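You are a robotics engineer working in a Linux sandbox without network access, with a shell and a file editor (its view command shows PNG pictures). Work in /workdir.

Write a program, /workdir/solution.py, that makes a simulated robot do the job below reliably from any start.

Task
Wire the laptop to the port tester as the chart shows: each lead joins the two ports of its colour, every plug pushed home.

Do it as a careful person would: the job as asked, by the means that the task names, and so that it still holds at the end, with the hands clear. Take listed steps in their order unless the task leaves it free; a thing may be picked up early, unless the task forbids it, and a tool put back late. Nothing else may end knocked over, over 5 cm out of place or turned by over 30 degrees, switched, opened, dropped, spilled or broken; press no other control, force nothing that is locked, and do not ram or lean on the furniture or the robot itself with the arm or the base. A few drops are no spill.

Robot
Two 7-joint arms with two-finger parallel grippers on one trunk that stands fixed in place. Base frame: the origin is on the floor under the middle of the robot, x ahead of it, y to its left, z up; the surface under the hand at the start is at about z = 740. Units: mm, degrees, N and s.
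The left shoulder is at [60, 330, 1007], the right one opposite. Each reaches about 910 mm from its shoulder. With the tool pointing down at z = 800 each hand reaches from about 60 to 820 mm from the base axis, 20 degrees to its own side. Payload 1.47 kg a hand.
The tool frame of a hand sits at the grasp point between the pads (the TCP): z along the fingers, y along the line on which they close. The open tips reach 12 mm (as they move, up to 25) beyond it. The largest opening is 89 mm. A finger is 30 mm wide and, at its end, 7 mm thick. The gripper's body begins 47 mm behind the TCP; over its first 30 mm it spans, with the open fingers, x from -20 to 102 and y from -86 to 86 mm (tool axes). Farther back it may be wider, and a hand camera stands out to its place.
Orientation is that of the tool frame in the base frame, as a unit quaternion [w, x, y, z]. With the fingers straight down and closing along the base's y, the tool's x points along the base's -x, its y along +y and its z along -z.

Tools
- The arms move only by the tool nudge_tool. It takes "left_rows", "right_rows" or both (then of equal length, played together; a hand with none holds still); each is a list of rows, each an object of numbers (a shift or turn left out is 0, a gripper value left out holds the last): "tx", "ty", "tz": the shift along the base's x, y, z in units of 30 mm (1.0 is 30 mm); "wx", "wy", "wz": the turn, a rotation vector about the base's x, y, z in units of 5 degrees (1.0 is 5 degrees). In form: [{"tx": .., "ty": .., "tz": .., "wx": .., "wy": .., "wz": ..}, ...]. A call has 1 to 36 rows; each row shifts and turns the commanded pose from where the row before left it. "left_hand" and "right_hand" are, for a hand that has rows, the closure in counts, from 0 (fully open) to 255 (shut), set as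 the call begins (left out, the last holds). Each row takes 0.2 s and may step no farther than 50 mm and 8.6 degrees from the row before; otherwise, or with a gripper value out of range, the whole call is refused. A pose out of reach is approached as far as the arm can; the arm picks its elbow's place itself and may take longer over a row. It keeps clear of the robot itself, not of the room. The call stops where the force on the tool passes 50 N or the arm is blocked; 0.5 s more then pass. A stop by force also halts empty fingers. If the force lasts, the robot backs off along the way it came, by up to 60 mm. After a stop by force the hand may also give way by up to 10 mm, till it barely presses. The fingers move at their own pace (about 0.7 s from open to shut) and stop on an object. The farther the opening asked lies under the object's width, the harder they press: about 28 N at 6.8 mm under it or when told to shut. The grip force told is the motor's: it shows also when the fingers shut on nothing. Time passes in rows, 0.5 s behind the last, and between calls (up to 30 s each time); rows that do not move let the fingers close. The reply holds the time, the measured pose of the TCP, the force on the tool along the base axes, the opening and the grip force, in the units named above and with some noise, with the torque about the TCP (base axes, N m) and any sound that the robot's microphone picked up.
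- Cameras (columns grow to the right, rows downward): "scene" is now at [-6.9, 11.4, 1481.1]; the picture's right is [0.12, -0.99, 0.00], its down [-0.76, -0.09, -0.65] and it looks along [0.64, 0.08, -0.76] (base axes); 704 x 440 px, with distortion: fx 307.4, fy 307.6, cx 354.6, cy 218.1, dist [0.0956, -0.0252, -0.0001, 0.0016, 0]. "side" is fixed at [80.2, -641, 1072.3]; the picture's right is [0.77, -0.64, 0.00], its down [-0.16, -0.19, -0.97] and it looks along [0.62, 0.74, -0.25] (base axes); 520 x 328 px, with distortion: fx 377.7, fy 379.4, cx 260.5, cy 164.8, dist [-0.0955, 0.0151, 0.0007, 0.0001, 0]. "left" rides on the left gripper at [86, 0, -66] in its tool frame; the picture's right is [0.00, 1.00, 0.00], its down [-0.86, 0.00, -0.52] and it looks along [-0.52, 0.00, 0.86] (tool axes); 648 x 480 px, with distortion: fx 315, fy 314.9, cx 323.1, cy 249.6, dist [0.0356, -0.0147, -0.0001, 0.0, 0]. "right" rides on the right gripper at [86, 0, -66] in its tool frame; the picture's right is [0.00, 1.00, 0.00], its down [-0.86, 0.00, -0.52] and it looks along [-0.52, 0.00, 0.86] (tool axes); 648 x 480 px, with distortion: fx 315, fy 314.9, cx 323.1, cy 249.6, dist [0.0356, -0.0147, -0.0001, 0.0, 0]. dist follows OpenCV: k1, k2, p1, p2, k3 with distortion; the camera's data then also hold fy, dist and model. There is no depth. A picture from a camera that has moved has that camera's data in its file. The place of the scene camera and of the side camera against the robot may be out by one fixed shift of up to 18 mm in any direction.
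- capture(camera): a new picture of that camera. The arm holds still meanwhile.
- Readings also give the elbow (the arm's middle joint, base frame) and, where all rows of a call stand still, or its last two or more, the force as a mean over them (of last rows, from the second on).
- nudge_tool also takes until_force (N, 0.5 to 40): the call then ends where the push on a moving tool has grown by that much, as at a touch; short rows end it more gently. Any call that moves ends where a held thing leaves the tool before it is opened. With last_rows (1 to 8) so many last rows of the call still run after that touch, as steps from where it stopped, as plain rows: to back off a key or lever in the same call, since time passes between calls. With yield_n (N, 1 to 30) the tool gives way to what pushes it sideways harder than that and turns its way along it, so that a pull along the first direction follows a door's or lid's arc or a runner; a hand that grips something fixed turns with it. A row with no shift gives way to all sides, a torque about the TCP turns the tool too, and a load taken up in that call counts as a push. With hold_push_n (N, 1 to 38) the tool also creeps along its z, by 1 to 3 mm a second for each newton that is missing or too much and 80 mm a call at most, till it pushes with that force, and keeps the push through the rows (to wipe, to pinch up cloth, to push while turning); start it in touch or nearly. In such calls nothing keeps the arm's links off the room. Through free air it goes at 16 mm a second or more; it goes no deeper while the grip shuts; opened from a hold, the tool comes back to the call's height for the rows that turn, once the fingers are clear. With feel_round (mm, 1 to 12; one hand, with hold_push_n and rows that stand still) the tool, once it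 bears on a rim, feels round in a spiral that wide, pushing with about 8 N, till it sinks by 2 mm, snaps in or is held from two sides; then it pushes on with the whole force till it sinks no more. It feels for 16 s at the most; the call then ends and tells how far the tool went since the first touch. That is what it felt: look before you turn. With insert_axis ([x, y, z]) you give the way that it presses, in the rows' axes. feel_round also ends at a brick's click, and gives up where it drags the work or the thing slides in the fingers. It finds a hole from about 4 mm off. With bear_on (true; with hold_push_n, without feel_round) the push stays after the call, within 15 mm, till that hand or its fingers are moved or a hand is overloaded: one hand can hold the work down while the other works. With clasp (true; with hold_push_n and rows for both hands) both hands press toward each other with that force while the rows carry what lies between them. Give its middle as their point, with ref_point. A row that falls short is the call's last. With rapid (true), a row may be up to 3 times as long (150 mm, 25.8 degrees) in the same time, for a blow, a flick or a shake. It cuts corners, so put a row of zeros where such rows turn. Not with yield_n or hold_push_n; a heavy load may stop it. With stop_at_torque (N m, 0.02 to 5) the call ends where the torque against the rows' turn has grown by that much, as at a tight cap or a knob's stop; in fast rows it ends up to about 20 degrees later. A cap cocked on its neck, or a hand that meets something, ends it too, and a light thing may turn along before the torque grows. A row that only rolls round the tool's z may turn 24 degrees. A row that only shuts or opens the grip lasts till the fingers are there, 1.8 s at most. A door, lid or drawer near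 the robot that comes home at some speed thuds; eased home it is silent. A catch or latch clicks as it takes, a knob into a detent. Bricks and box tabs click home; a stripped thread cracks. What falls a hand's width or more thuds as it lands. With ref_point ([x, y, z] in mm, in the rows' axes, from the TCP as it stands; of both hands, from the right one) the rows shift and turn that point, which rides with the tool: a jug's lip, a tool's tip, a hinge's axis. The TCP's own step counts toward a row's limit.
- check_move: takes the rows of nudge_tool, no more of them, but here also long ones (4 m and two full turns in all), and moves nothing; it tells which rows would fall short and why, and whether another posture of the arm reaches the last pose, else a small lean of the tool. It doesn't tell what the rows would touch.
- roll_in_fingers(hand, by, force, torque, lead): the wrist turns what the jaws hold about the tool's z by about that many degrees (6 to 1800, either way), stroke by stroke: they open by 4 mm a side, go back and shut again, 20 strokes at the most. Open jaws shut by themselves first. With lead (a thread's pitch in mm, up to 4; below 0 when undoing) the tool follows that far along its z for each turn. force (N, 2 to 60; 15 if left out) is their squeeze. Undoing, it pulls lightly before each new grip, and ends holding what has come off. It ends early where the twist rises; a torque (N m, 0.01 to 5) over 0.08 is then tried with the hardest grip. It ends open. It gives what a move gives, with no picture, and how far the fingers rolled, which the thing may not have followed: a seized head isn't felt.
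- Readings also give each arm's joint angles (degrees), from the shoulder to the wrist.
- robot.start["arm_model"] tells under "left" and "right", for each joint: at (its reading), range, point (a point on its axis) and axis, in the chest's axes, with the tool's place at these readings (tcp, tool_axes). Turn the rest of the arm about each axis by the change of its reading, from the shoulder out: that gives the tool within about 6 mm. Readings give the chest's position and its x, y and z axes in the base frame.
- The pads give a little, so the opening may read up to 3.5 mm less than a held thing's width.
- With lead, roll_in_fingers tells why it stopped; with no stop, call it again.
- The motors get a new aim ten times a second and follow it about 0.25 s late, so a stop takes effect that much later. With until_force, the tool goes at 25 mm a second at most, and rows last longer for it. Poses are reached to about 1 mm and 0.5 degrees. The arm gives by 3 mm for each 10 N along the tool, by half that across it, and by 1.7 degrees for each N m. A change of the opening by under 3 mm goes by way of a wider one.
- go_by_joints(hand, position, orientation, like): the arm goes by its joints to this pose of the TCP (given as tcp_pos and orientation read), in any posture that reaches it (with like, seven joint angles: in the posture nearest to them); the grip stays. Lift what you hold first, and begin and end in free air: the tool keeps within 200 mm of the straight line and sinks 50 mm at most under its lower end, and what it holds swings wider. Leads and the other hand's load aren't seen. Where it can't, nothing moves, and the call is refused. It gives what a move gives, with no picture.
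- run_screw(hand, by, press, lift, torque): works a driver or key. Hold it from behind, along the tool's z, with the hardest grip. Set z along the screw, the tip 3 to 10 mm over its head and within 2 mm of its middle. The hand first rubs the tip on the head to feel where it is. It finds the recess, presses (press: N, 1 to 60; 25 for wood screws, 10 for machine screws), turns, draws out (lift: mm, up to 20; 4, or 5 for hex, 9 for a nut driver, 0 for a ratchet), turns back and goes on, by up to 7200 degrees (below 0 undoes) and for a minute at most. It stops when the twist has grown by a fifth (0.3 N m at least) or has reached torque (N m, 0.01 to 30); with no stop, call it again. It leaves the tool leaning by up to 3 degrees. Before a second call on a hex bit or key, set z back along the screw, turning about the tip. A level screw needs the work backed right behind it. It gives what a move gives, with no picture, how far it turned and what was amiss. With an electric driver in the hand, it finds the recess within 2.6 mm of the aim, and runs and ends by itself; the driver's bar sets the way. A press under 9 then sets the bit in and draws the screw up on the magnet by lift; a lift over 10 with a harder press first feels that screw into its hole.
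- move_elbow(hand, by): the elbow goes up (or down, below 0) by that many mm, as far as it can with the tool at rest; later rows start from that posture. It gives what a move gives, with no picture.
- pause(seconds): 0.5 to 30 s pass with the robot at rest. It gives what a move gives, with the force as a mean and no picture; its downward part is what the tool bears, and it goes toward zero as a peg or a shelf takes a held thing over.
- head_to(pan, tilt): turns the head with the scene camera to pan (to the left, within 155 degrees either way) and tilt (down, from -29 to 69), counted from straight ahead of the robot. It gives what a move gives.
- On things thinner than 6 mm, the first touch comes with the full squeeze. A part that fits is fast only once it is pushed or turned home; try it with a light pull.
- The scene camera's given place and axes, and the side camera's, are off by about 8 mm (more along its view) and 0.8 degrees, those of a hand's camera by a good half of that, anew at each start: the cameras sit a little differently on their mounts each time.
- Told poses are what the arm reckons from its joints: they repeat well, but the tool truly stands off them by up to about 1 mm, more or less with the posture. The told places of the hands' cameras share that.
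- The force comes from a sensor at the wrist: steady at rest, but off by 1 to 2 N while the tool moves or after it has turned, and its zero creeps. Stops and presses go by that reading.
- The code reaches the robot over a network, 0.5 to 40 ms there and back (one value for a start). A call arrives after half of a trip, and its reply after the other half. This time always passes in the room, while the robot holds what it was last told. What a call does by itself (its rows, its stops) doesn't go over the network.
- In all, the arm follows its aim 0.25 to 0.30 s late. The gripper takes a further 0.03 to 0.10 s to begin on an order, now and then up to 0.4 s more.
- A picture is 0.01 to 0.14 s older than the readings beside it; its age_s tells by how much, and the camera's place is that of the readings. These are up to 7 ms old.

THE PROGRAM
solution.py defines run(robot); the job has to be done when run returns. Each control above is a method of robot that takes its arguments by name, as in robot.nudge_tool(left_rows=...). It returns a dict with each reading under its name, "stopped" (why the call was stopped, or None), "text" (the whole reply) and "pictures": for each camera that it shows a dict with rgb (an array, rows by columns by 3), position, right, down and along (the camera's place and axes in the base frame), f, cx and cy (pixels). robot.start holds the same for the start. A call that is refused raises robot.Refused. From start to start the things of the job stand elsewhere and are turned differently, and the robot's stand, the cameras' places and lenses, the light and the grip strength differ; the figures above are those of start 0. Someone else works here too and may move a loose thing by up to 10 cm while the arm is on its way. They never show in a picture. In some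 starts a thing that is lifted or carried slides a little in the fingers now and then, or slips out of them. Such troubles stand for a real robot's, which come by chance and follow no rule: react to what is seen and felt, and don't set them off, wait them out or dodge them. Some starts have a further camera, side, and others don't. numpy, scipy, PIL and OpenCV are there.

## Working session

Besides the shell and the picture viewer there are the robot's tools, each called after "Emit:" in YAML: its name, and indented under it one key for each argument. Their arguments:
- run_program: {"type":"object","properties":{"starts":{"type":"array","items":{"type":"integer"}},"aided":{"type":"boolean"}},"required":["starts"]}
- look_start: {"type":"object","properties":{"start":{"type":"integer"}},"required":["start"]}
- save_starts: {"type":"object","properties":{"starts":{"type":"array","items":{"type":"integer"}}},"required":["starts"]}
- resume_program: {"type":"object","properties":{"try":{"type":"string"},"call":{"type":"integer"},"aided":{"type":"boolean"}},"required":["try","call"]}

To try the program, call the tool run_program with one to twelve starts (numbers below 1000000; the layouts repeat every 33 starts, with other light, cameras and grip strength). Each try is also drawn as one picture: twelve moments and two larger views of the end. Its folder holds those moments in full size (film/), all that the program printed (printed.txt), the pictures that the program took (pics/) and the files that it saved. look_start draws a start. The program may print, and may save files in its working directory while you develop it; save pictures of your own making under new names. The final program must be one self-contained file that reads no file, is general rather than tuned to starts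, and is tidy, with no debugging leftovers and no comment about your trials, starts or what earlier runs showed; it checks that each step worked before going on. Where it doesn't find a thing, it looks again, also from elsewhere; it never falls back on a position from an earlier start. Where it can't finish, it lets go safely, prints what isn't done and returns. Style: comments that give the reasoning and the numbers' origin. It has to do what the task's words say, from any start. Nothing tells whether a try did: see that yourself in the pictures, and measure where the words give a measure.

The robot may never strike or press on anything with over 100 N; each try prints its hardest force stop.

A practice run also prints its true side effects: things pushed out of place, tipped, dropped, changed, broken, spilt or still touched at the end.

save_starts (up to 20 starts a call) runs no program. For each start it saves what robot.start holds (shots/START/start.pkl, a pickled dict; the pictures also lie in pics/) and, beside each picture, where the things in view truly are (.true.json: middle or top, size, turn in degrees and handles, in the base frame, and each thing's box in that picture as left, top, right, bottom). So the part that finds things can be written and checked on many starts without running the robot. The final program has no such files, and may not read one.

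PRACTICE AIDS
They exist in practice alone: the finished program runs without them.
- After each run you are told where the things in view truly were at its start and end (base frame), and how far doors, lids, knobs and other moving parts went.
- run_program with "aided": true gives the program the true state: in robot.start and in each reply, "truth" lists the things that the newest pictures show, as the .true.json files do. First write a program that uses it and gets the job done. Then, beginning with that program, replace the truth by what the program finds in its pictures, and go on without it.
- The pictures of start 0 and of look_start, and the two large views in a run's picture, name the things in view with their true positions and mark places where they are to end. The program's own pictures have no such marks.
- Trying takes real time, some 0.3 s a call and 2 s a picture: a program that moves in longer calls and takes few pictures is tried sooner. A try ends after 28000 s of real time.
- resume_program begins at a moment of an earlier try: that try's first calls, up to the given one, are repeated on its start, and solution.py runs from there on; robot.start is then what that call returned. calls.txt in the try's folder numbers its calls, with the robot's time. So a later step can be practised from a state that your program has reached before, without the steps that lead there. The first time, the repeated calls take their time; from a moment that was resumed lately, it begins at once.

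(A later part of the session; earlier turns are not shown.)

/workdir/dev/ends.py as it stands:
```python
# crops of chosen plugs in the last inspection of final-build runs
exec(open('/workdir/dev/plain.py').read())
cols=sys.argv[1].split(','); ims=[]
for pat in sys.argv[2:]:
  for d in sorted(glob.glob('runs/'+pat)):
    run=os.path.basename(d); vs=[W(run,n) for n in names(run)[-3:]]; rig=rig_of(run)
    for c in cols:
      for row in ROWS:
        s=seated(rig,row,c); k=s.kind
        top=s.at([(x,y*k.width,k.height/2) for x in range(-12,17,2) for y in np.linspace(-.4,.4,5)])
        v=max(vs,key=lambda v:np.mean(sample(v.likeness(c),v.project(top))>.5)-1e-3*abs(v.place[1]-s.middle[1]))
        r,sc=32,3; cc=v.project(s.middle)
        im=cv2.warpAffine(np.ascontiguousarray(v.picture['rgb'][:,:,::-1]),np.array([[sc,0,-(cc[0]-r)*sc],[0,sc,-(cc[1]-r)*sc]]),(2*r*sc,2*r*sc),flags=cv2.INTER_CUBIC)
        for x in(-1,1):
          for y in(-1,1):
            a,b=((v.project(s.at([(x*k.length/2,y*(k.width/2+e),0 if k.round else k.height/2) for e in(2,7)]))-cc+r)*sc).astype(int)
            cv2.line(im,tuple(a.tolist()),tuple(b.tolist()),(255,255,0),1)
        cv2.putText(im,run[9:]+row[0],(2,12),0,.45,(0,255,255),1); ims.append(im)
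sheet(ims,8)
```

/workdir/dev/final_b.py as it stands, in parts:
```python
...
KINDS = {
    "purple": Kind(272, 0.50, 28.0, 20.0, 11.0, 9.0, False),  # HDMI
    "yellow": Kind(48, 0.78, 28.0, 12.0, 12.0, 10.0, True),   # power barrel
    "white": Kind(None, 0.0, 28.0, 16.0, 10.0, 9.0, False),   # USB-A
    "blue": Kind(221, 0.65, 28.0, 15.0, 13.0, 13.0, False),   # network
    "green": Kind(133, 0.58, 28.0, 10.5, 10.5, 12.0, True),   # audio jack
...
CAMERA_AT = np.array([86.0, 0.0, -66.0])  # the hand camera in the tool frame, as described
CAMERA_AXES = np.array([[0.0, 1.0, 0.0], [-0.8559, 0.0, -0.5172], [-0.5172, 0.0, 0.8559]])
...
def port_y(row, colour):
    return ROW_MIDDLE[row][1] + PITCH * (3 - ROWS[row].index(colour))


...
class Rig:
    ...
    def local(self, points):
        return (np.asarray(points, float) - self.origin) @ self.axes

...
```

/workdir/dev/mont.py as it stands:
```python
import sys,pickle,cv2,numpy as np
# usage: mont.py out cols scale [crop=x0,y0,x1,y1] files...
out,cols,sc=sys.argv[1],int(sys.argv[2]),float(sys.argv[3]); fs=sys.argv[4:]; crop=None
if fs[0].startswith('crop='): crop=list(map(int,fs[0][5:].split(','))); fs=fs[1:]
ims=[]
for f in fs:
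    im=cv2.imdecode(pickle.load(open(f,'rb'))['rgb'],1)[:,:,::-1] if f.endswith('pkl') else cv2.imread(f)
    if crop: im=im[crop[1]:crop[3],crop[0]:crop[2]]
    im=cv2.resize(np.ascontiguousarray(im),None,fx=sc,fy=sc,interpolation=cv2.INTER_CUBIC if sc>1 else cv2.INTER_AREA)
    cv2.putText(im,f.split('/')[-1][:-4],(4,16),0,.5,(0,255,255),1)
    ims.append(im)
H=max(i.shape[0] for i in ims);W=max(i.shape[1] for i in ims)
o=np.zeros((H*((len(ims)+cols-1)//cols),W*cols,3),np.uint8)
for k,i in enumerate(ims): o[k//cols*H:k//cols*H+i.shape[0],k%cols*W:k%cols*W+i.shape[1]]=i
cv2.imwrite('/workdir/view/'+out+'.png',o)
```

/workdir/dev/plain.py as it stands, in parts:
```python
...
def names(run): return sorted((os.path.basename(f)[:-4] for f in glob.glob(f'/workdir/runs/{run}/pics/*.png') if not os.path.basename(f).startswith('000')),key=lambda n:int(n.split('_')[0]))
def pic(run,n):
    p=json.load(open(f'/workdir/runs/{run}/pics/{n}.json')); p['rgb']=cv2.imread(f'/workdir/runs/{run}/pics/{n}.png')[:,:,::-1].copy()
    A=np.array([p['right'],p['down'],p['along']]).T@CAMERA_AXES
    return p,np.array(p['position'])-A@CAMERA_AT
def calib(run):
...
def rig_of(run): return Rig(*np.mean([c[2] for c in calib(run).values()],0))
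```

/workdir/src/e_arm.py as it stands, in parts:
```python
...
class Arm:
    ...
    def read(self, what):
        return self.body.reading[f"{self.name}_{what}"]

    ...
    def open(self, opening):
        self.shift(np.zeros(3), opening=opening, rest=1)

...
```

Emit:
run_program:
  starts: [157,158,159,160,161,162,163,164,165,166,167,170]

```text
start 157: the program ran to its end; ended at 770 s after 381 calls; force stops 0; side effects: none; picture: runs/038_start157/film.png
truly, at the start (base frame, mm): yellow lead middle [619.0, -380.0, 743.0]; yellow plug middle [768.0, -407.0, 746.0], turned -100.0 degrees; yellow plug middle [470.0, -353.0, 746.0], turned -100.0 degrees; blue lead middle [668.0, 307.0, 743.0]; blue plug middle [818.0, 276.0, 747.0], turned -100.0 degrees; blue plug middle [517.0, 336.0, 746.0], turned -101.0 degrees; purple lead middle [674.0, 144.0, 743.0]; purple plug middle [825.0, 136.0, 745.0], turned -92.0 degrees; purple plug middle [522.0, 147.0, 745.0], turned -92.0 degrees; red lead middle [690.0, -479.0, 743.0]; red plug middle [838.0, -446.0, 745.0], turned -77.0 degrees; red plug middle [543.0, -513.0, 745.0], turned -77.0 degrees; white lead middle [739.0, 280.0, 743.0]; white plug middle [889.0, 298.0, 745.0], turned -84.0 degrees; white plug middle [588.0, 265.0, 745.0], turned -84.0 degrees; orange lead middle [591.0, -297.0, 743.0]
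truly, at the end (base frame, mm): yellow lead middle [563.0, 19.0, 769.0]; yellow plug middle [597.0, -27.0, 766.0], turned -90.0 degrees; yellow plug middle [677.0, 36.0, 806.0], turned 90.0 degrees; blue lead middle [566.0, -50.0, 768.0]; blue plug middle [598.0, -111.0, 766.0], turned -90.0 degrees; blue plug middle [678.0, -6.0, 806.0], turned 90.0 degrees; purple lead middle [569.0, 2.0, 795.0]; purple plug middle [676.0, -48.0, 807.0], turned -90.0 degrees; purple plug middle [596.0, 15.0, 766.0], turned 90.0 degrees; red lead middle [569.0, -124.0, 770.0]; red plug middle [676.0, -90.0, 806.0], turned -90.0 degrees; red plug middle [596.0, -195.0, 766.0], turned 90.0 degrees; white lead middle [566.0, -113.0, 770.0]; white plug middle [676.0, -132.0, 807.0], turned -90.0 degrees; white plug middle [596.0, -69.0, 766.0], turned 90.0 degrees; orange lead middle [565.0, -218.0, 790.0]
All seven leads are wired, every plug home.

start 158: the program ran to its end; ended at 738 s after 367 calls; force stops 0; side effects: none; picture: runs/038_start158/film.png
truly, at the start (base frame, mm): yellow lead middle [733.0, -382.0, 743.0]; yellow plug middle [882.0, -407.0, 746.0], turned -99.0 degrees; yellow plug middle [583.0, -358.0, 746.0], turned -99.0 degrees; blue lead middle [614.0, 276.0, 743.0]; blue plug middle [767.0, 280.0, 746.0], turned -88.0 degrees; blue plug middle [461.0, 269.0, 746.0], turned -88.0 degrees; purple lead middle [660.0, 131.0, 743.0]; purple plug middle [811.0, 116.0, 745.0], turned -95.0 degrees; purple plug middle [509.0, 143.0, 745.0], turned -95.0 degrees; red lead middle [668.0, -464.0, 743.0]; red plug middle [813.0, -418.0, 745.0], turned -72.0 degrees; red plug middle [524.0, -510.0, 745.0], turned -72.0 degrees; white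 lead middle [704.0, 210.0, 743.0]; white plug middle [855.0, 217.0, 745.0], turned -88.0 degrees; white plug middle [552.0, 206.0, 745.0], turned -88.0 degrees; orange lead middle [690.0, -313.0, 743.0]
truly, at the end (base frame, mm): yellow lead middle [564.0, 18.0, 768.0]; yellow plug middle [597.0, -27.0, 766.0], turned -90.0 degrees; yellow plug middle [677.0, 36.0, 806.0], turned 90.0 degrees; blue lead middle [567.0, -51.0, 768.0]; blue plug middle [598.0, -111.0, 766.0], turned -90.0 degrees; blue plug middle [678.0, -6.0, 806.0], turned 90.0 degrees; purple lead middle [562.0, -23.0, 769.0]; purple plug middle [676.0, -48.0, 805.0], turned -90.0 degrees; purple plug middle [596.0, 15.0, 765.0], turned 90.0 degrees; red lead middle [568.0, -151.0, 786.0]; red plug middle [676.0, -90.0, 805.0], turned -90.0 degrees; red plug middle [596.0, -195.0, 766.0], turned 90.0 degrees; white lead middle [563.0, -111.0, 774.0]; white plug middle [677.0, -132.0, 806.0], turned -90.0 degrees; white plug middle [596.0, -69.0, 766.0], turned 90.0 degrees; orange lead middle [568.0, -225.0, 793.0]
All seven leads are wired, every plug home.

start 159: the program ran to its end; ended at 810 s after 399 calls; force stops 0; side effects: none; picture: runs/038_start159/film.png
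truly, at the start (base frame, mm): yellow lead middle [740.0, -278.0, 743.0]; yellow plug middle [890.0, -261.0, 746.0], turned -84.0 degrees; yellow plug middle [589.0, -295.0, 746.0], turned -84.0 degrees; blue lead middle [704.0, 444.0, 743.0]; blue plug middle [857.0, 445.0, 746.0], turned -89.0 degrees; blue plug middle [551.0, 440.0, 746.0], turned -89.0 degrees; purple lead middle [620.0, 165.0, 743.0]; purple plug middle [766.0, 206.0, 745.0], turned -75.0 degrees; purple plug middle [478.0, 114.0, 745.0], turned -70.0 degrees; red lead middle [644.0, -315.0, 743.0]; red plug middle [795.0, -314.0, 745.0], turned -92.0 degrees; red plug middle [493.0, -328.0, 745.0], turned -82.0 degrees; white lead middle [690.0, 378.0, 743.0]; white plug middle [840.0, 395.0, 745.0], turned -84.0 degrees; white plug middle [539.0, 363.0, 745.0], turned -84.0 degrees; orange lead middle [705.0, -192.0, 743.0]
truly, at the end (base frame, mm): yellow lead middle [564.0, 114.0, 769.0]; yellow plug middle [596.0, 73.0, 767.0], turned -90.0 degrees; yellow plug middle [677.0, 136.0, 806.0], turned 90.0 degrees; blue lead middle [571.0, 57.0, 773.0]; blue plug middle [598.0, -11.0, 766.0], turned -90.0 degrees; blue plug middle [678.0, 94.0, 806.0], turned 90.0 degrees; purple lead middle [564.0, 70.0, 768.0]; purple plug middle [676.0, 52.0, 806.0], turned -90.0 degrees; purple plug middle [596.0, 115.0, 766.0], turned 90.0 degrees; red lead middle [566.0, -23.0, 777.0]; red plug middle [677.0, 10.0, 806.0], turned -90.0 degrees; red plug middle [596.0, -95.0, 766.0], turned 90.0 degrees; white lead middle [570.0, 21.0, 782.0]; white plug middle [676.0, -32.0, 806.0], turned -90.0 degrees; white plug middle [596.0, 31.0, 766.0], turned 90.0 degrees; orange lead middle [571.0, -129.0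, 783.0]
All seven leads are wired, every plug home.

start 160: the program ran to its end; ended at 832 s after 412 calls; force stops 0; side effects: none; picture: runs/038_start160/film.png
truly, at the start (base frame, mm): yellow lead middle [704.0, -324.0, 743.0]; yellow plug middle [849.0, -368.0, 746.0], turned -107.0 degrees; yellow plug middle [559.0, -281.0, 746.0], turned -107.0 degrees; blue lead middle [689.0, 415.0, 743.0]; blue plug middle [837.0, 373.0, 746.0], turned -105.0 degrees; blue plug middle [541.0, 454.0, 746.0], turned -105.0 degrees; purple lead middle [617.0, 242.0, 743.0]; purple plug middle [769.0, 249.0, 745.0], turned -87.0 degrees; purple plug middle [466.0, 231.0, 745.0], turned -87.0 degrees; red lead middle [610.0, -358.0, 743.0]; red plug middle [753.0, -410.0, 745.0], turned -110.0 degrees; red plug middle [468.0, -307.0, 745.0], turned -110.0 degrees; white lead middle [596.0, 335.0, 743.0]; white plug middle [746.0, 354.0, 745.0], turned -83.0 degrees; white plug middle [445.0, 318.0, 745.0], turned -83.0 degrees; orange lead middle [705.0, -264.0, 743.0]
truly, at the end (base frame, mm): yellow lead middle [565.0, 116.0, 768.0]; yellow plug middle [597.0, 73.0, 766.0], turned -89.0 degrees; yellow plug middle [677.0, 136.0, 807.0], turned 90.0 degrees; blue lead middle [574.0, 59.0, 771.0]; blue plug middle [599.0, -11.0, 766.0], turned -90.0 degrees; blue plug middle [678.0, 94.0, 806.0], turned 90.0 degrees; purple lead middle [563.0, 72.0, 770.0]; purple plug middle [676.0, 52.0, 806.0], turned -90.0 degrees; purple plug middle [596.0, 115.0, 766.0], turned 90.0 degrees; red lead middle [567.0, -22.0, 774.0]; red plug middle [677.0, 10.0, 806.0], turned -90.0 degrees; red plug middle [596.0, -95.0, 766.0], turned 90.0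 degrees; white lead middle [565.0, -17.0, 770.0]; white plug middle [676.0, -32.0, 806.0], turned -90.0 degrees; white plug middle [596.0, 31.0, 767.0], turned 90.0 degrees; orange lead middle [571.0, -128.0, 783.0]
All seven leads are wired, every plug home.

start 161: the program ran to its end; ended at 833 s after 419 calls; force stops 0; side effects: none; picture: runs/038_start161/film.png
truly, at the start (base frame, mm): yellow lead middle [591.0, -225.0, 743.0]; yellow plug middle [735.0, -269.0, 746.0], turned -105.0 degrees; yellow plug middle [450.0, -168.0, 746.0], turned -115.0 degrees; blue lead middle [705.0, 380.0, 744.0]; blue plug middle [851.0, 335.0, 746.0], turned -109.0 degrees; blue plug middle [555.0, 401.0, 746.0], turned -92.0 degrees; purple lead middle [631.0, 194.0, 743.0]; purple plug middle [783.0, 192.0, 745.0], turned -90.0 degrees; purple plug middle [480.0, 192.0, 745.0], turned -90.0 degrees; red lead middle [631.0, -388.0, 743.0]; red plug middle [782.0, -406.0, 745.0], turned -97.0 degrees; red plug middle [481.0, -369.0, 745.0], turned -97.0 degrees; white lead middle [717.0, 367.0, 743.0]; white plug middle [866.0, 386.0, 745.0], turned -89.0 degrees; white plug middle [567.0, 355.0, 745.0], turned -93.0 degrees; orange lead middle [670.0, -285.0, 743.0]
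truly, at the end (base frame, mm): yellow lead middle [564.0, 117.0, 767.0]; yellow plug middle [597.0, 73.0, 765.0], turned -90.0 degrees; yellow plug middle [677.0, 136.0, 806.0], turned 90.0 degrees; blue lead middle [565.0, 51.0, 769.0]; blue plug middle [598.0, -11.0, 766.0], turned -90.0 degrees; blue plug middle [678.0, 94.0, 806.0], turned 90.0 degrees; purple lead middle [561.0, 73.0, 773.0]; purple plug middle [676.0, 52.0, 806.0], turned -90.0 degrees; purple plug middle [596.0, 115.0, 766.0], turned 90.0 degrees; red lead middle [567.0, -22.0, 772.0]; red plug middle [677.0, 10.0, 806.0], turned -90.0 degrees; red plug middle [596.0, -95.0, 766.0], turned 90.0 degrees; white lead middle [565.0, -16.0, 769.0]; white plug middle [676.0, -32.0, 806.0], turned -90.0 degrees; white plug middle [597.0, 31.0, 766.0], turned 90.0 degrees; orange lead middle [565.0, -119.0, 793.0]
All seven leads are wired, every plug home.

start 162: the program ran to its end; ended at 952 s after 484 calls; force stops 0; side effects: none; picture: runs/038_start162/film.png
truly, at the start (base frame, mm): yellow lead middle [695.0, -360.0, 743.0]; yellow plug middle [846.0, -353.0, 746.0], turned -88.0 degrees; yellow plug middle [543.0, -367.0, 746.0], turned -88.0 degrees; blue lead middle [696.0, 298.0, 743.0]; blue plug middle [846.0, 328.0, 746.0], turned -78.0 degrees; blue plug middle [546.0, 264.0, 746.0], turned -78.0 degrees; purple lead middle [621.0, 82.0, 743.0]; purple plug middle [763.0, 135.0, 745.0], turned -69.0 degrees; purple plug middle [480.0, 26.0, 745.0], turned -69.0 degrees; red lead middle [591.0, -506.0, 743.0]; red plug middle [742.0, -513.0, 745.0], turned -93.0 degrees; red plug middle [440.0, -500.0, 745.0], turned -93.0 degrees; white lead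 middle [629.0, 245.0, 743.0]; white plug middle [780.0, 248.0, 745.0], turned -89.0 degrees; white plug middle [477.0, 244.0, 745.0], turned -89.0 degrees; orange lead middle [610.0, -271.0, 743.0]
truly, at the end (base frame, mm): yellow lead middle [564.0, 17.0, 768.0]; yellow plug middle [596.0, -27.0, 766.0], turned -91.0 degrees; yellow plug middle [676.0, 36.0, 806.0], turned 90.0 degrees; blue lead middle [569.0, -55.0, 767.0]; blue plug middle [598.0, -111.0, 766.0], turned -90.0 degrees; blue plug middle [678.0, -6.0, 806.0], turned 90.0 degrees; purple lead middle [569.0, 2.0, 801.0]; purple plug middle [676.0, -48.0, 807.0], turned -90.0 degrees; purple plug middle [596.0, 14.0, 767.0], turned 91.0 degrees; red lead middle [569.0, -121.0, 778.0]; red plug middle [677.0, -90.0, 806.0], turned -90.0 degrees; red plug middle [596.0, -195.0, 766.0], turned 90.0 degrees; white lead middle [567.0, -114.0, 769.0]; white plug middle [676.0, -132.0, 807.0], turned -90.0 degrees; white plug middle [596.0, -69.0, 766.0], turned 90.0 degrees; orange lead middle [573.0, -229.0, 782.0]
All seven leads are wired, every plug home.

start 163: the program ran to its end; ended at 849 s after 430 calls; force stops 0; side effects: none; picture: runs/038_start163/film.png
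truly, at the start (base frame, mm): yellow lead middle [652.0, -285.0, 743.0]; yellow plug middle [803.0, -278.0, 746.0], turned -87.0 degrees; yellow plug middle [500.0, -293.0, 746.0], turned -87.0 degrees; blue lead middle [675.0, 453.0, 743.0]; blue plug middle [829.0, 457.0, 746.0], turned -88.0 degrees; blue plug middle [522.0, 447.0, 746.0], turned -88.0 degrees; purple lead middle [625.0, 229.0, 743.0]; purple plug middle [776.0, 216.0, 745.0], turned -94.0 degrees; purple plug middle [474.0, 239.0, 745.0], turned -94.0 degrees; red lead middle [668.0, -353.0, 743.0]; red plug middle [817.0, -323.0, 745.0], turned -79.0 degrees; red plug middle [520.0, -384.0, 745.0], turned -79.0 degrees; white lead middle [610.0, 329.0, 743.0]; white plug middle [760.0, 312.0, 745.0], turned -97.0 degrees; white plug middle [459.0, 349.0, 745.0], turned -97.0 degrees; orange lead middle [748.0, -253.0, 743.0]
truly, at the end (base frame, mm): yellow lead middle [562.0, 118.0, 774.0]; yellow plug middle [597.0, 73.0, 766.0], turned -90.0 degrees; yellow plug middle [676.0, 136.0, 807.0], turned 90.0 degrees; blue lead middle [575.0, 59.0, 770.0]; blue plug middle [598.0, -11.0, 766.0], turned -90.0 degrees; blue plug middle [678.0, 94.0, 806.0], turned 90.0 degrees; purple lead middle [566.0, 78.0, 768.0]; purple plug middle [676.0, 52.0, 806.0], turned -90.0 degrees; purple plug middle [596.0, 115.0, 766.0], turned 90.0 degrees; red lead middle [568.0, -22.0, 772.0]; red plug middle [677.0, 10.0, 806.0], turned -90.0 degrees; red plug middle [596.0, -95.0, 766.0], turned 90.0 degrees; white lead middle [563.0, -18.0, 775.0]; white plug middle [676.0, -32.0, 806.0], turned -90.0 degrees; white plug middle [596.0, 31.0, 767.0], turned 90.0 degrees; orange lead middle [563.0,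 -92.0, 771.0]
All seven leads are wired, every plug home.

start 164: the program ran to its end; ended at 752 s after 382 calls; force stops 0; side effects: none; picture: runs/038_start164/film.png
truly, at the start (base frame, mm): yellow lead middle [760.0, -351.0, 747.0]; yellow plug middle [908.0, -383.0, 746.0], turned -102.0 degrees; yellow plug middle [612.0, -346.0, 746.0], turned -83.0 degrees; blue lead middle [755.0, 282.0, 743.0]; blue plug middle [901.0, 239.0, 746.0], turned -100.0 degrees; blue plug middle [613.0, 341.0, 746.0], turned -115.0 degrees; purple lead middle [636.0, 105.0, 743.0]; purple plug middle [784.0, 136.0, 745.0], turned -77.0 degrees; purple plug middle [488.0, 69.0, 745.0], turned -76.0 degrees; red lead middle [684.0, -387.0, 743.0]; red plug middle [831.0, -349.0, 745.0], turned -72.0 degrees; red plug middle [535.0, -411.0, 745.0], turned -82.0 degrees; white lead middle [630.0, 284.0, 743.0]; white plug middle [775.0, 239.0, 745.0], turned -106.0 degrees; white plug middle [488.0, 336.0, 745.0], turned -111.0 degrees; orange lead middle [599.0, -294.0, 743.0]
truly, at the end (base frame, mm): yellow lead middle [563.0, 18.0, 769.0]; yellow plug middle [596.0, -27.0, 767.0], turned -91.0 degrees; yellow plug middle [677.0, 36.0, 806.0], turned 90.0 degrees; blue lead middle [564.0, -46.0, 775.0]; blue plug middle [598.0, -111.0, 766.0], turned -90.0 degrees; blue plug middle [678.0, -6.0, 806.0], turned 90.0 degrees; purple lead middle [562.0, -28.0, 776.0]; purple plug middle [676.0, -48.0, 806.0], turned -90.0 degrees; purple plug middle [596.0, 15.0, 766.0], turned 90.0 degrees; red lead middle [564.0, -146.0, 792.0]; red plug middle [676.0, -90.0, 807.0], turned -90.0 degrees; red plug middle [596.0, -195.0, 766.0], turned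 90.0 degrees; white lead middle [567.0, -110.0, 774.0]; white plug middle [676.0, -132.0, 807.0], turned -90.0 degrees; white plug middle [596.0, -69.0, 767.0], turned 90.0 degrees; orange lead middle [567.0, -223.0, 793.0]
All seven leads are wired, every plug home.

start 165: the program ran to its end; ended at 968 s after 480 calls; force stops 0; side effects: none; picture: runs/038_start165/film.png
truly, at the start (base frame, mm): yellow lead middle [595.0, -233.0, 744.0]; yellow plug middle [744.0, -203.0, 747.0], turned -78.0 degrees; yellow plug middle [446.0, -263.0, 746.0], turned -79.0 degrees; blue lead middle [729.0, 453.0, 744.0]; blue plug middle [879.0, 422.0, 746.0], turned -101.0 degrees; blue plug middle [578.0, 482.0, 746.0], turned -101.0 degrees; purple lead middle [605.0, 289.0, 743.0]; purple plug middle [752.0, 256.0, 745.0], turned -102.0 degrees; purple plug middle [456.0, 320.0, 745.0], turned -102.0 degrees; red lead middle [685.0, -280.0, 744.0]; red plug middle [821.0, -215.0, 746.0], turned -64.0 degrees; red plug middle [548.0, -346.0, 745.0], turned -64.0 degrees; white lead middle [729.0, 427.0, 743.0]; white plug middle [869.0, 485.0, 745.0], turned -68.0 degrees; white plug middle [588.0, 373.0, 745.0], turned -68.0 degrees; orange lead middle [685.0, -211.0, 742.0]
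truly, at the end (base frame, mm): yellow lead middle [564.0, 169.0, 767.0]; yellow plug middle [596.0, 123.0, 765.0], turned -89.0 degrees; yellow plug middle [677.0, 186.0, 806.0], turned 90.0 degrees; blue lead middle [566.0, 101.0, 768.0]; blue plug middle [598.0, 39.0, 766.0], turned -90.0 degrees; blue plug middle [679.0, 144.0, 806.0], turned 90.0 degrees; purple lead middle [562.0, 125.0, 772.0]; purple plug middle [676.0, 102.0, 806.0], turned -90.0 degrees; purple plug middle [596.0, 165.0, 766.0], turned 89.0 degrees; red lead middle [566.0, 27.0, 775.0]; red plug middle [677.0, 60.0, 806.0], turned -90.0 degrees; red plug middle [596.0, -45.0, 766.0], turned 90.0 degrees; white lead middle [564.0, 33.0, 771.0]; white plug middle [677.0, 18.0, 806.0], turned -90.0 degrees; white plug middle [597.0, 81.0, 766.0], turned 90.0 degrees; orange lead middle [571.0, -78.0, 782.0]
All seven leads are wired, every plug home.

start 166: the program ran to its end; ended at 765 s after 380 calls; force stops 0; side effects: none; picture: runs/038_start166/film.png
truly, at the start (base frame, mm): yellow lead middle [715.0, -351.0, 743.0]; yellow plug middle [866.0, -337.0, 746.0], turned -84.0 degrees; yellow plug middle [564.0, -366.0, 746.0], turned -84.0 degrees; blue lead middle [759.0, 322.0, 743.0]; blue plug middle [913.0, 319.0, 746.0], turned -90.0 degrees; blue plug middle [606.0, 322.0, 746.0], turned -90.0 degrees; purple lead middle [607.0, 162.0, 743.0]; purple plug middle [758.0, 147.0, 745.0], turned -95.0 degrees; purple plug middle [456.0, 173.0, 745.0], turned -95.0 degrees; red lead middle [669.0, -477.0, 743.0]; red plug middle [820.0, -467.0, 745.0], turned -86.0 degrees; red plug middle [518.0, -487.0, 745.0], turned -86.0 degrees; white lead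 middle [679.0, 269.0, 743.0]; white plug middle [830.0, 277.0, 745.0], turned -88.0 degrees; white plug middle [527.0, 264.0, 745.0], turned -88.0 degrees; orange lead middle [595.0, -324.0, 743.0]
truly, at the end (base frame, mm): yellow lead middle [564.0, 18.0, 768.0]; yellow plug middle [596.0, -27.0, 766.0], turned -90.0 degrees; yellow plug middle [677.0, 36.0, 806.0], turned 90.0 degrees; blue lead middle [567.0, -51.0, 768.0]; blue plug middle [598.0, -111.0, 766.0], turned -90.0 degrees; blue plug middle [678.0, -6.0, 806.0], turned 90.0 degrees; purple lead middle [563.0, -23.0, 770.0]; purple plug middle [676.0, -48.0, 806.0], turned -90.0 degrees; purple plug middle [596.0, 15.0, 766.0], turned 90.0 degrees; red lead middle [567.0, -123.0, 773.0]; red plug middle [676.0, -90.0, 806.0], turned -90.0 degrees; red plug middle [596.0, -195.0, 766.0], turned 90.0 degrees; white lead middle [566.0, -112.0, 769.0]; white plug middle [676.0, -132.0, 806.0], turned -90.0 degrees; white plug middle [596.0, -69.0, 766.0], turned 90.0 degrees; orange lead middle [569.0, -223.0, 783.0]
All seven leads are wired, every plug home.

start 167: the program ran to its end; ended at 751 s after 379 calls; force stops 0; side effects: none; picture: runs/038_start167/film.png
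truly, at the start (base frame, mm): yellow lead middle [682.0, -410.0, 743.0]; yellow plug middle [832.0, -431.0, 746.0], turned -98.0 degrees; yellow plug middle [531.0, -390.0, 746.0], turned -98.0 degrees; blue lead middle [690.0, 350.0, 743.0]; blue plug middle [843.0, 351.0, 746.0], turned -89.0 degrees; blue plug middle [536.0, 346.0, 746.0], turned -89.0 degrees; purple lead middle [651.0, 90.0, 743.0]; purple plug middle [801.0, 107.0, 745.0], turned -83.0 degrees; purple plug middle [501.0, 69.0, 745.0], turned -83.0 degrees; red lead middle [608.0, -485.0, 743.0]; red plug middle [760.0, -488.0, 745.0], turned -91.0 degrees; red plug middle [457.0, -482.0, 745.0], turned -91.0 degrees; white lead middle [704.0, 256.0, 743.0]; white plug middle [852.0, 289.0, 745.0], turned -78.0 degrees; white plug middle [556.0, 225.0, 745.0], turned -78.0 degrees; orange lead middle [628.0, -334.0, 743.0]
truly, at the end (base frame, mm): yellow lead middle [564.0, 19.0, 769.0]; yellow plug middle [596.0, -27.0, 767.0], turned -91.0 degrees; yellow plug middle [677.0, 36.0, 806.0], turned 90.0 degrees; blue lead middle [570.0, -55.0, 767.0]; blue plug middle [598.0, -111.0, 766.0], turned -90.0 degrees; blue plug middle [678.0, -6.0, 806.0], turned 90.0 degrees; purple lead middle [568.0, 1.0, 797.0]; purple plug middle [676.0, -48.0, 807.0], turned -90.0 degrees; purple plug middle [596.0, 15.0, 766.0], turned 90.0 degrees; red lead middle [567.0, -122.0, 776.0]; red plug middle [676.0, -90.0, 807.0], turned -90.0 degrees; red plug middle [596.0, -195.0, 766.0], turned 90.0 degrees; white lead middle [566.0, -112.0, 770.0]; white plug middle [676.0, -132.0, 806.0], turned -90.0 degrees; white plug middle [596.0, -69.0, 766.0], turned 90.0 degrees; orange lead middle [568.0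, -224.0, 793.0]
All seven leads are wired, every plug home.

start 170: the program ran to its end; ended at 900 s after 465 calls; force stops 0; side effects: none; picture: runs/038_start170/film.png
truly, at the start (base frame, mm): yellow lead middle [749.0, -297.0, 744.0]; yellow plug middle [900.0, -314.0, 746.0], turned -97.0 degrees; yellow plug middle [598.0, -278.0, 746.0], turned -100.0 degrees; blue lead middle [692.0, 434.0, 745.0]; blue plug middle [843.0, 462.0, 746.0], turned -78.0 degrees; blue plug middle [542.0, 402.0, 747.0], turned -79.0 degrees; purple lead middle [614.0, 241.0, 743.0]; purple plug middle [765.0, 257.0, 745.0], turned -84.0 degrees; purple plug middle [464.0, 223.0, 745.0], turned -84.0 degrees; red lead middle [708.0, -284.0, 743.0]; red plug middle [848.0, -226.0, 745.0], turned -68.0 degrees; red plug middle [568.0, -341.0, 745.0], turned -68.0 degrees; white lead middle [638.0, 435.0, 743.0]; white plug middle [786.0, 401.0, 745.0], turned -100.0 degrees; white plug middle [491.0, 473.0, 745.0], turned -102.0 degrees; orange lead middle [628.0, -232.0, 743.0]
truly, at the end (base frame, mm): yellow lead middle [566.0, 177.0, 775.0]; yellow plug middle [597.0, 123.0, 766.0], turned 91.0 degrees; yellow plug middle [677.0, 186.0, 806.0], turned -90.0 degrees; blue lead middle [573.0, 109.0, 770.0]; blue plug middle [598.0, 39.0, 766.0], turned -90.0 degrees; blue plug middle [678.0, 144.0, 806.0], turned 89.0 degrees; purple lead middle [562.0, 122.0, 771.0]; purple plug middle [676.0, 102.0, 806.0], turned -90.0 degrees; purple plug middle [596.0, 165.0, 766.0], turned 90.0 degrees; red lead middle [564.0, 6.0, 790.0]; red plug middle [676.0, 60.0, 807.0], turned -90.0 degrees; red plug middle [596.0, -45.0, 766.0], turned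 90.0 degrees; white lead middle [564.0, 31.0, 774.0]; white plug middle [676.0, 18.0, 807.0], turned -90.0 degrees; white plug middle [596.0, 81.0, 766.0], turned 90.0 degrees; orange lead middle [563.0, -42.0, 772.0]
All seven leads are wired, every plug home.
```

```bash
cd /workdir && sed -i 's/np.mean(sample(v.likeness(c),v.project(top))>.5)-/np.mean((sample(v.likeness(c),v.project(top))>.5)*v.shows(v.project(top)))-/' dev/ends.py && cat > dev/seq.py <<'E'
exec(open('/workdir/dev/plain.py').read())
for pat in sys.argv[1:]:
  for d in sorted(glob.glob('runs/'+pat)):
    run=os.path.basename(d); rig=rig_of(run); s=''
    for n in names(run)[18:]:
        p=json.load(open(f'/workdir/runs/{run}/pics/{n}.json'))
        A=np.array([p['right'],p['down'],p['along']]).T@CAMERA_AXES; t=rig.local(np.array(p['position'])-A@CAMERA_AT)
        tag=n.split('_')[0]+n.split('_')[1][0]
        if t[2]>240: s+='.'
        elif abs(t[2]-180)<4 and t[0]>0: s+=' I'
        elif t[2]<105:
            row='tester' if t[2]<68 else 'laptop'; c=min(KINDS,key=lambda c:abs(port_y(row,c)-t[1])); s+=' [%s%s]'%(c[0],row[0].upper())
        else: s+=' '+tag
    import re
    print(run,re.sub(r' \d+[lr] \d+[lr] \[(..)\](\.\.(?!\.)|(?= I))',r' \1',s))
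E
python dev/ends.py green,orange '038_*'; python dev/seq.py '038_*'
```

```text
  # calib [2, 12, 10, 5, 5, 5] 0.07 [  -0.88   -4.16   -3.26    0.16   -0.34   -0.55  610.11 -112.28  740.     -0.14]
  # calib [7, 5, 8, 12, 14, 3] 0.09 [   2.52    2.25   -1.43    0.43    0.26   -0.19  609.67 -111.8   740.     -0.18]
  # calib [2, 13, 10, 5, 5, 5] 0.11 [   2.7     0.45   -6.35   -0.26   -0.02    0.48  609.7  -112.09  740.     -0.36]
  # calib [7, 5, 7, 11, 12, 2] 0.1 [  -2.1    -2.69    3.34   -0.26    0.27    0.44  609.36 -110.95  740.      0.17]
  # calib [1, 13, 9, 6, 5, 7] 0.08 [ -0.9    2.44  -1.82   0.17   0.     0.29 609.15 -10.84 740.     0.17]
  # calib [6, 5, 5, 12, 12, 1] 0.09 [ -4.03  -0.59   7.15  -0.45   0.24   0.18 609.61 -10.41 740.     0.12]
  # calib [2, 11, 10, 6, 5, 7] 0.09 [  0.72  -3.51   9.31  -0.06  -0.08   0.2  609.25 -10.71 740.     0.17]
  # calib [6, 5, 6, 11, 12, 1] 0.11 [  1.04  -1.76   7.5    0.09   0.34  -0.32 610.29 -10.64 740.     0.2 ]
  # calib [3, 13, 9, 5, 5, 7] 0.08 [ -4.02   3.13 -13.38  -0.18   0.14  -0.04 609.59 -11.36 740.    -0.04]
  # calib [6, 5, 4, 9, 14, 2] 0.1 [  3.88   1.69  -1.71  -0.37  -0.59  -0.57 609.6  -10.02 740.     0.02]
  # calib [2, 11, 10, 5, 5, 6] 0.09 [   0.88   -1.54   -2.81   -0.39   -0.13   -0.53  610.91 -111.32  740.      0.04]
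  # calib [7, 5, 5, 10, 10, 2] 0.15 [   0.4     0.72    7.56   -0.02    0.09   -0.32  610.65 -112.63  740.     -0.1 ]
  # calib [3, 12, 11, 6, 5, 7] 0.09 [  0.86   2.1   -3.17   0.06  -0.19   0.33 610.84 -10.74 740.     0.03]
  # calib [6, 5, 6, 11, 13, 4] 0.09 [  2.46   0.84  -8.38  -0.06  -0.23   0.31 609.67 -11.42 740.    -0.16]
  # calib [1, 12, 10, 5, 5, 6] 0.11 [  -5.7     0.36    3.6    -0.08    0.22   -0.1   610.7  -111.31  740.      0.24]
  # calib [6, 5, 5, 9, 14, 2] 0.12 [   0.54    2.1     3.75   -0.31   -0.18   -0.89  609.99 -112.07  740.     -0.12]
  # calib [1, 13, 9, 4, 4, 6] 0.05 [  0.96   5.33  -0.71   0.14  -0.12   0.01 609.28  38.67 740.     0.03]
  # calib [6, 5, 4, 10, 11, 1] 0.09 [  2.03  -2.14  10.56  -0.31   0.    -0.52 610.63  39.17 740.     0.12]
  # calib [2, 13, 11, 5, 5, 6] 0.07 [  -0.39   -2.99   -5.      0.02    0.01    0.04  608.81 -111.28  740.      0.03]
  # calib [7, 5, 8, 10, 12, 2] 0.08 [   1.63    0.08   -4.94    0.35    0.35   -0.13  609.32 -110.09  740.     -0.01]
  # calib [0, 9, 10, 5, 6, 5] 0.13 [   3.06   -1.54    3.73    0.24    0.02    0.13  609.67 -110.49  740.      0.12]
  # calib [6, 5, 5, 10, 14, 2] 0.09 [   0.41    1.95    3.88   -0.26    0.01    0.24  611.03 -111.22  740.     -0.17]
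  # calib [3, 13, 11, 4, 5, 6] 0.05 [ -3.38   0.73  -3.79  -0.2   -0.1    0.28 610.72  39.66 740.    -0.08]
  # calib [7, 5, 5, 11, 11, 2] 0.1 [ -0.34   0.79   8.    -0.18  -0.08   0.58 610.22  38.78 740.    -0.15]
038_start157  yL yT bL bT rT rL oT oL 267l 269l.. gL gT wT wL pT pL I I I
038_start158  gL gT yL yT bL bT rT 245r 247r [rL] [rL].. oT oL pT pL 363l 365l [wT] [wT].. wL I I I
038_start159  pT pL bL bT wT wL rT rL oT oL 319l 321l.. gL gT 383r 385r.. yL yT I I I
038_start160  bL bT wT wL rT rL pT pL oT oL 317l 319l.. gL gT 380r 382r.. yL 423l 425l.. yT I I I
038_start161  yL 092r 094r [yT] [yT].. bL bT pT 199r 201r.... pL wT wL rT rL oT oL 385l 388l.. gL 427r 429r.. 444l 446l [gT] [gT] I I I
038_start162  061r 063r [yL] [yL].. yT bL bT wT wL rT 251r 253r.. 269l 271l [rL] [rL].. oT oL 341l 343l.. 357l 359l.. 374l 376l.. 391l 393l.. 408l 410l.. 424l 426l.. pT pL 489r 491r [gL] [gL].. gT I I I
038_start163  bL bT rT rL oT oL 218l 220l.. gL gT wT wL pT 356l 358l.. pL 396r 398r.. yL 439r 441r.. 456r 458r [yT] [yT] I I I
038_start164  061r 063r.. gL gT yL yT pT 211l 213l [pL] [pL].. bL bT wT wL rT rL oT oL I I I
038_start165  yL 092r 094r 096r 098r.... 117r 119r yT bL bT pT pL wT 270r 272r 274r 276r.... 292r 294r.... 307r 309r............ [wT] I I I.. 366r 369r [wL] [wL].. rT rL oT oL 483l 485l [gL] [gL].. gT I I I
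038_start166  yL yT bL bT pT pL wT wL rT rL oT oL 365r 367r.. gL gT I I I
038_start167  gL gT yL yT bL 194l 197l.. bT pT pL wT wL rT rL oT oL I I I
038_start170  gL gT 115l 117l [bL] [bL].. bT wT wL pT pL oT oL rT rL 365l 367l.... 379r 382r.. yL 422l 424l.. 438r 440r.. 454r 456r 458r 460r.... 476r 478r.. yT I I I
```

View /workdir/view/a.png

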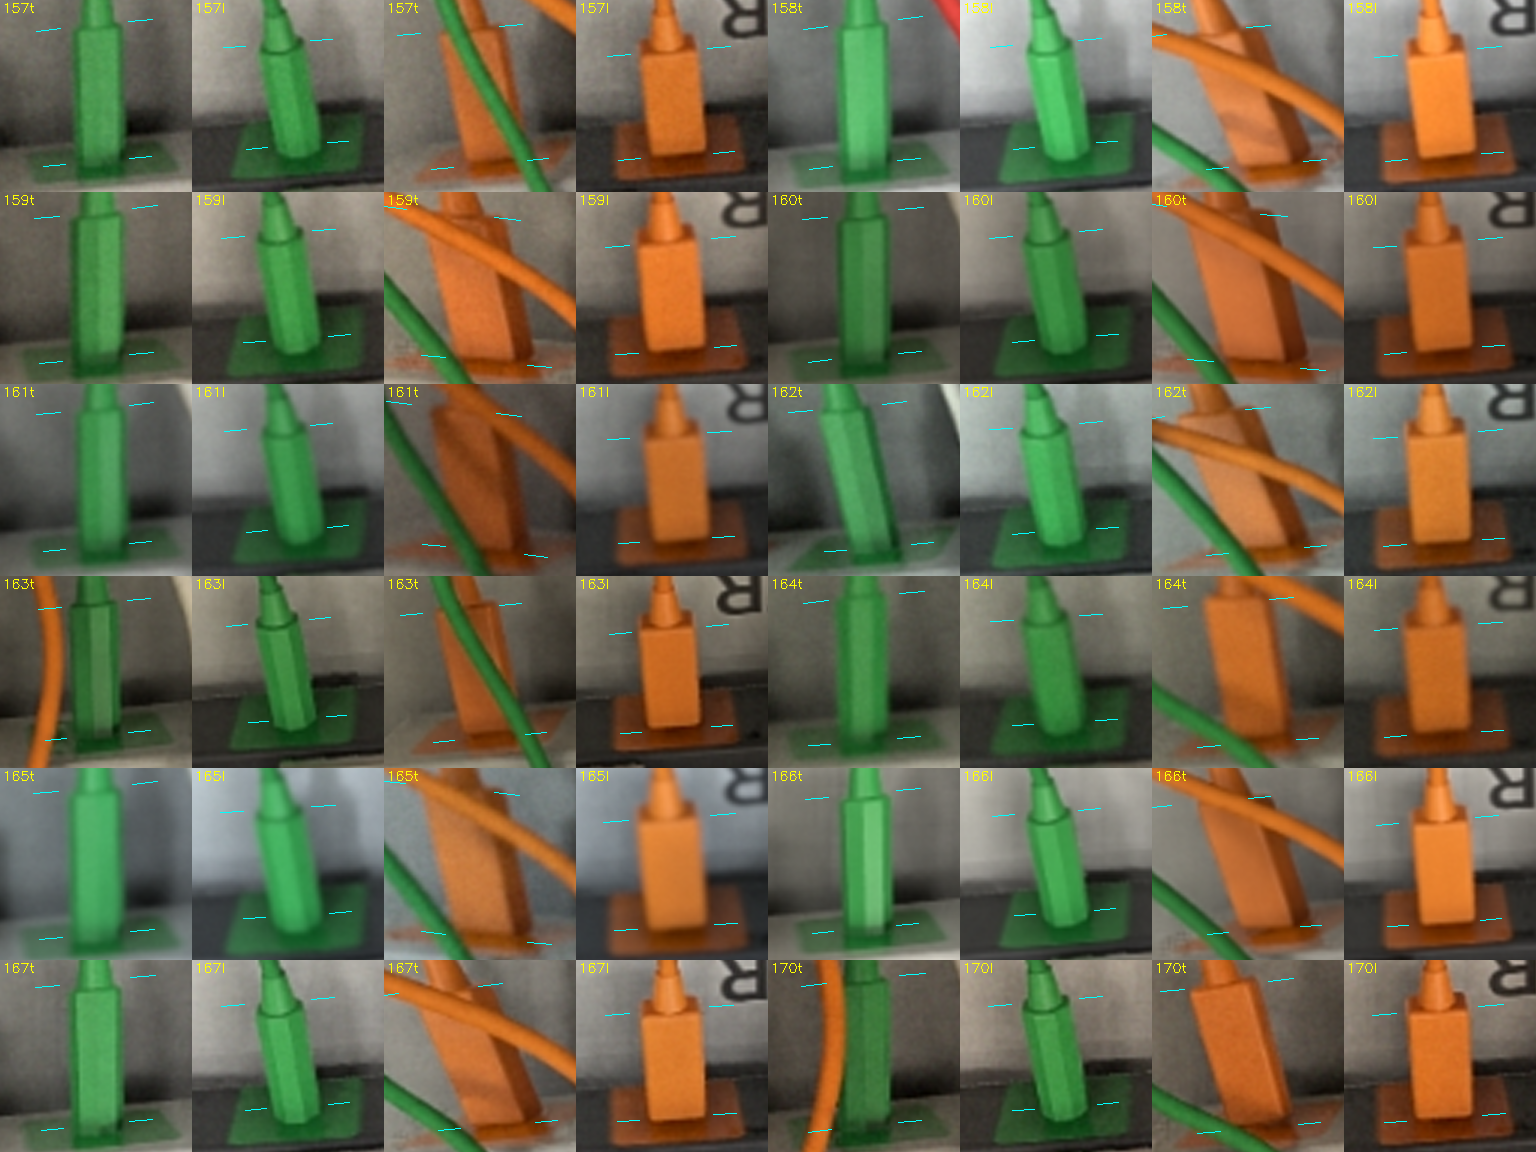

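```bash
cd /workdir && cmp solution.py dev/final_b.py && echo same && ls runs | tail -15 && for d in runs/038_*; do echo "== $d"; ls $d | head -20 | tr '\n' ' '; echo; cat $d/printed.txt | tail -15; done
```

```text
same
036_start58
036_start72
037_start58
038_start157
038_start158
038_start159
038_start160
038_start161
038_start162
038_start163
038_start164
038_start165
038_start166
038_start167
038_start170
== runs/038_start157
calls.txt film film.png pics printed.txt solution.py 
All seven leads are wired, every plug home.
== runs/038_start158
calls.txt film film.png pics printed.txt solution.py 
All seven leads are wired, every plug home.
== runs/038_start159
calls.txt film film.png pics printed.txt solution.py 
All seven leads are wired, every plug home.
== runs/038_start160
calls.txt film film.png pics printed.txt solution.py 
All seven leads are wired, every plug home.
== runs/038_start161
calls.txt film film.png pics printed.txt solution.py 
All seven leads are wired, every plug home.
== runs/038_start162
calls.txt film film.png pics printed.txt solution.py 
All seven leads are wired, every plug home.
== runs/038_start163
calls.txt film film.png pics printed.txt solution.py 
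All seven leads are wired, every plug home.
== runs/038_start164
calls.txt film film.png pics printed.txt solution.py 
All seven leads are wired, every plug home.
== runs/038_start165
calls.txt film film.png pics printed.txt solution.py 
All seven leads are wired, every plug home.
== runs/038_start166
calls.txt film film.png pics printed.txt solution.py 
All seven leads are wired, every plug home.
== runs/038_start167
calls.txt film film.png pics printed.txt solution.py 
All seven leads are wired, every plug home.
== runs/038_start170
calls.txt film film.png pics printed.txt solution.py 
All seven leads are wired, every plug home.
```

```bash
cd /workdir && cat dev/seq.py; cat dev/m.sh; head -30 runs/038_start165/calls.txt; grep -c . runs/038_*/calls.txt; grep -il "thud\|left the tool\|leaves" runs/038_*/*.txt
```

```text
exec(open('/workdir/dev/plain.py').read())
for pat in sys.argv[1:]:
  for d in sorted(glob.glob('runs/'+pat)):
    run=os.path.basename(d); rig=rig_of(run); s=''
    for n in names(run)[18:]:
        p=json.load(open(f'/workdir/runs/{run}/pics/{n}.json'))
        A=np.array([p['right'],p['down'],p['along']]).T@CAMERA_AXES; t=rig.local(np.array(p['position'])-A@CAMERA_AT)
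        tag=n.split('_')[0]+n.split('_')[1][0]
        if t[2]>240: s+='.'
        elif abs(t[2]-180)<4 and t[0]>0: s+=' I'
        elif t[2]<105:
            row='tester' if t[2]<68 else 'laptop'; c=min(KINDS,key=lambda c:abs(port_y(row,c)-t[1])); s+=' [%s%s]'%(c[0],row[0].upper())
        else: s+=' '+tag
    import re
    print(run,re.sub(r' \d+[lr] \d+[lr] \[(..)\](\.\.(?!\.)|(?= I))',r' \1',s))
# m.sh run cols scale n n n...
r=$1; c=$2; s=$3; shift 3; f=""
for n in "$@"; do f="$f $(ls /workdir/runs/$r/pics/${n}_*.png | head -1)"; done
python /workdir/dev/mont.py a $c $s $f
1 6.9 s go_by_joints
2 8.9 s go_by_joints
3 9.7 s nudge_tool
4 9.7 s capture
5 11.7 s nudge_tool
6 11.8 s capture
7 17.1 s nudge_tool
8 19.9 s nudge_tool
9 20.0 s capture
10 21.8 s nudge_tool
11 21.8 s capture
12 23.7 s nudge_tool
13 23.7 s capture
14 26.5 s nudge_tool
15 26.6 s capture
16 29.4 s nudge_tool
17 29.4 s capture
18 32.3 s nudge_tool
19 32.3 s capture
20 34.4 s nudge_tool
21 38.7 s nudge_tool
22 40.1 s nudge_tool
23 45.7 s nudge_tool
24 50.2 s nudge_tool
25 50.3 s capture
26 53.1 s nudge_tool
27 53.1 s capture
28 56.0 s nudge_tool
29 56.0 s capture
30 58.8 s nudge_tool
runs/038_start157/calls.txt:381
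runs/038_start158/calls.txt:367
runs/038_start159/calls.txt:399
runs/038_start160/calls.txt:412
runs/038_start161/calls.txt:419
runs/038_start162/calls.txt:484
runs/038_start163/calls.txt:430
runs/038_start164/calls.txt:382
runs/038_start165/calls.txt:480
runs/038_start166/calls.txt:380
runs/038_start167/calls.txt:379
runs/038_start170/calls.txt:465
```

```bash
cd /workdir && python dev/seq.py '038_start161' '038_start162' '038_start165' '038_start170'; tail -1 runs/038_*/calls.txt | grep -v '^$'
```

```text
038_start161  yL 092r 094r [yT] [yT].. bL bT pT 199r 201r.... pL wT wL rT rL oT oL 385l 388l.. gL 427r 429r.. 444l 446l [gT] [gT] I I I
038_start162  061r 063r [yL] [yL].. yT bL bT wT wL rT 251r 253r.. 269l 271l [rL] [rL].. oT oL 341l 343l.. 357l 359l.. 374l 376l.. 391l 393l.. 408l 410l.. 424l 426l.. pT pL 489r 491r [gL] [gL].. gT I I I
038_start165  yL 092r 094r 096r 098r.... 117r 119r yT bL bT pT pL wT 270r 272r 274r 276r.... 292r 294r.... 307r 309r............ [wT] I I I.. 366r 369r [wL] [wL].. rT rL oT oL 483l 485l [gL] [gL].. gT I I I
038_start170  gL gT 115l 117l [bL] [bL].. bT wT wL pT pL oT oL rT rL 365l 367l.... 379r 382r.. yL 422l 424l.. 438r 440r.. 454r 456r 458r 460r.... 476r 478r.. yT I I Itail: option used in invalid context -- 1
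```

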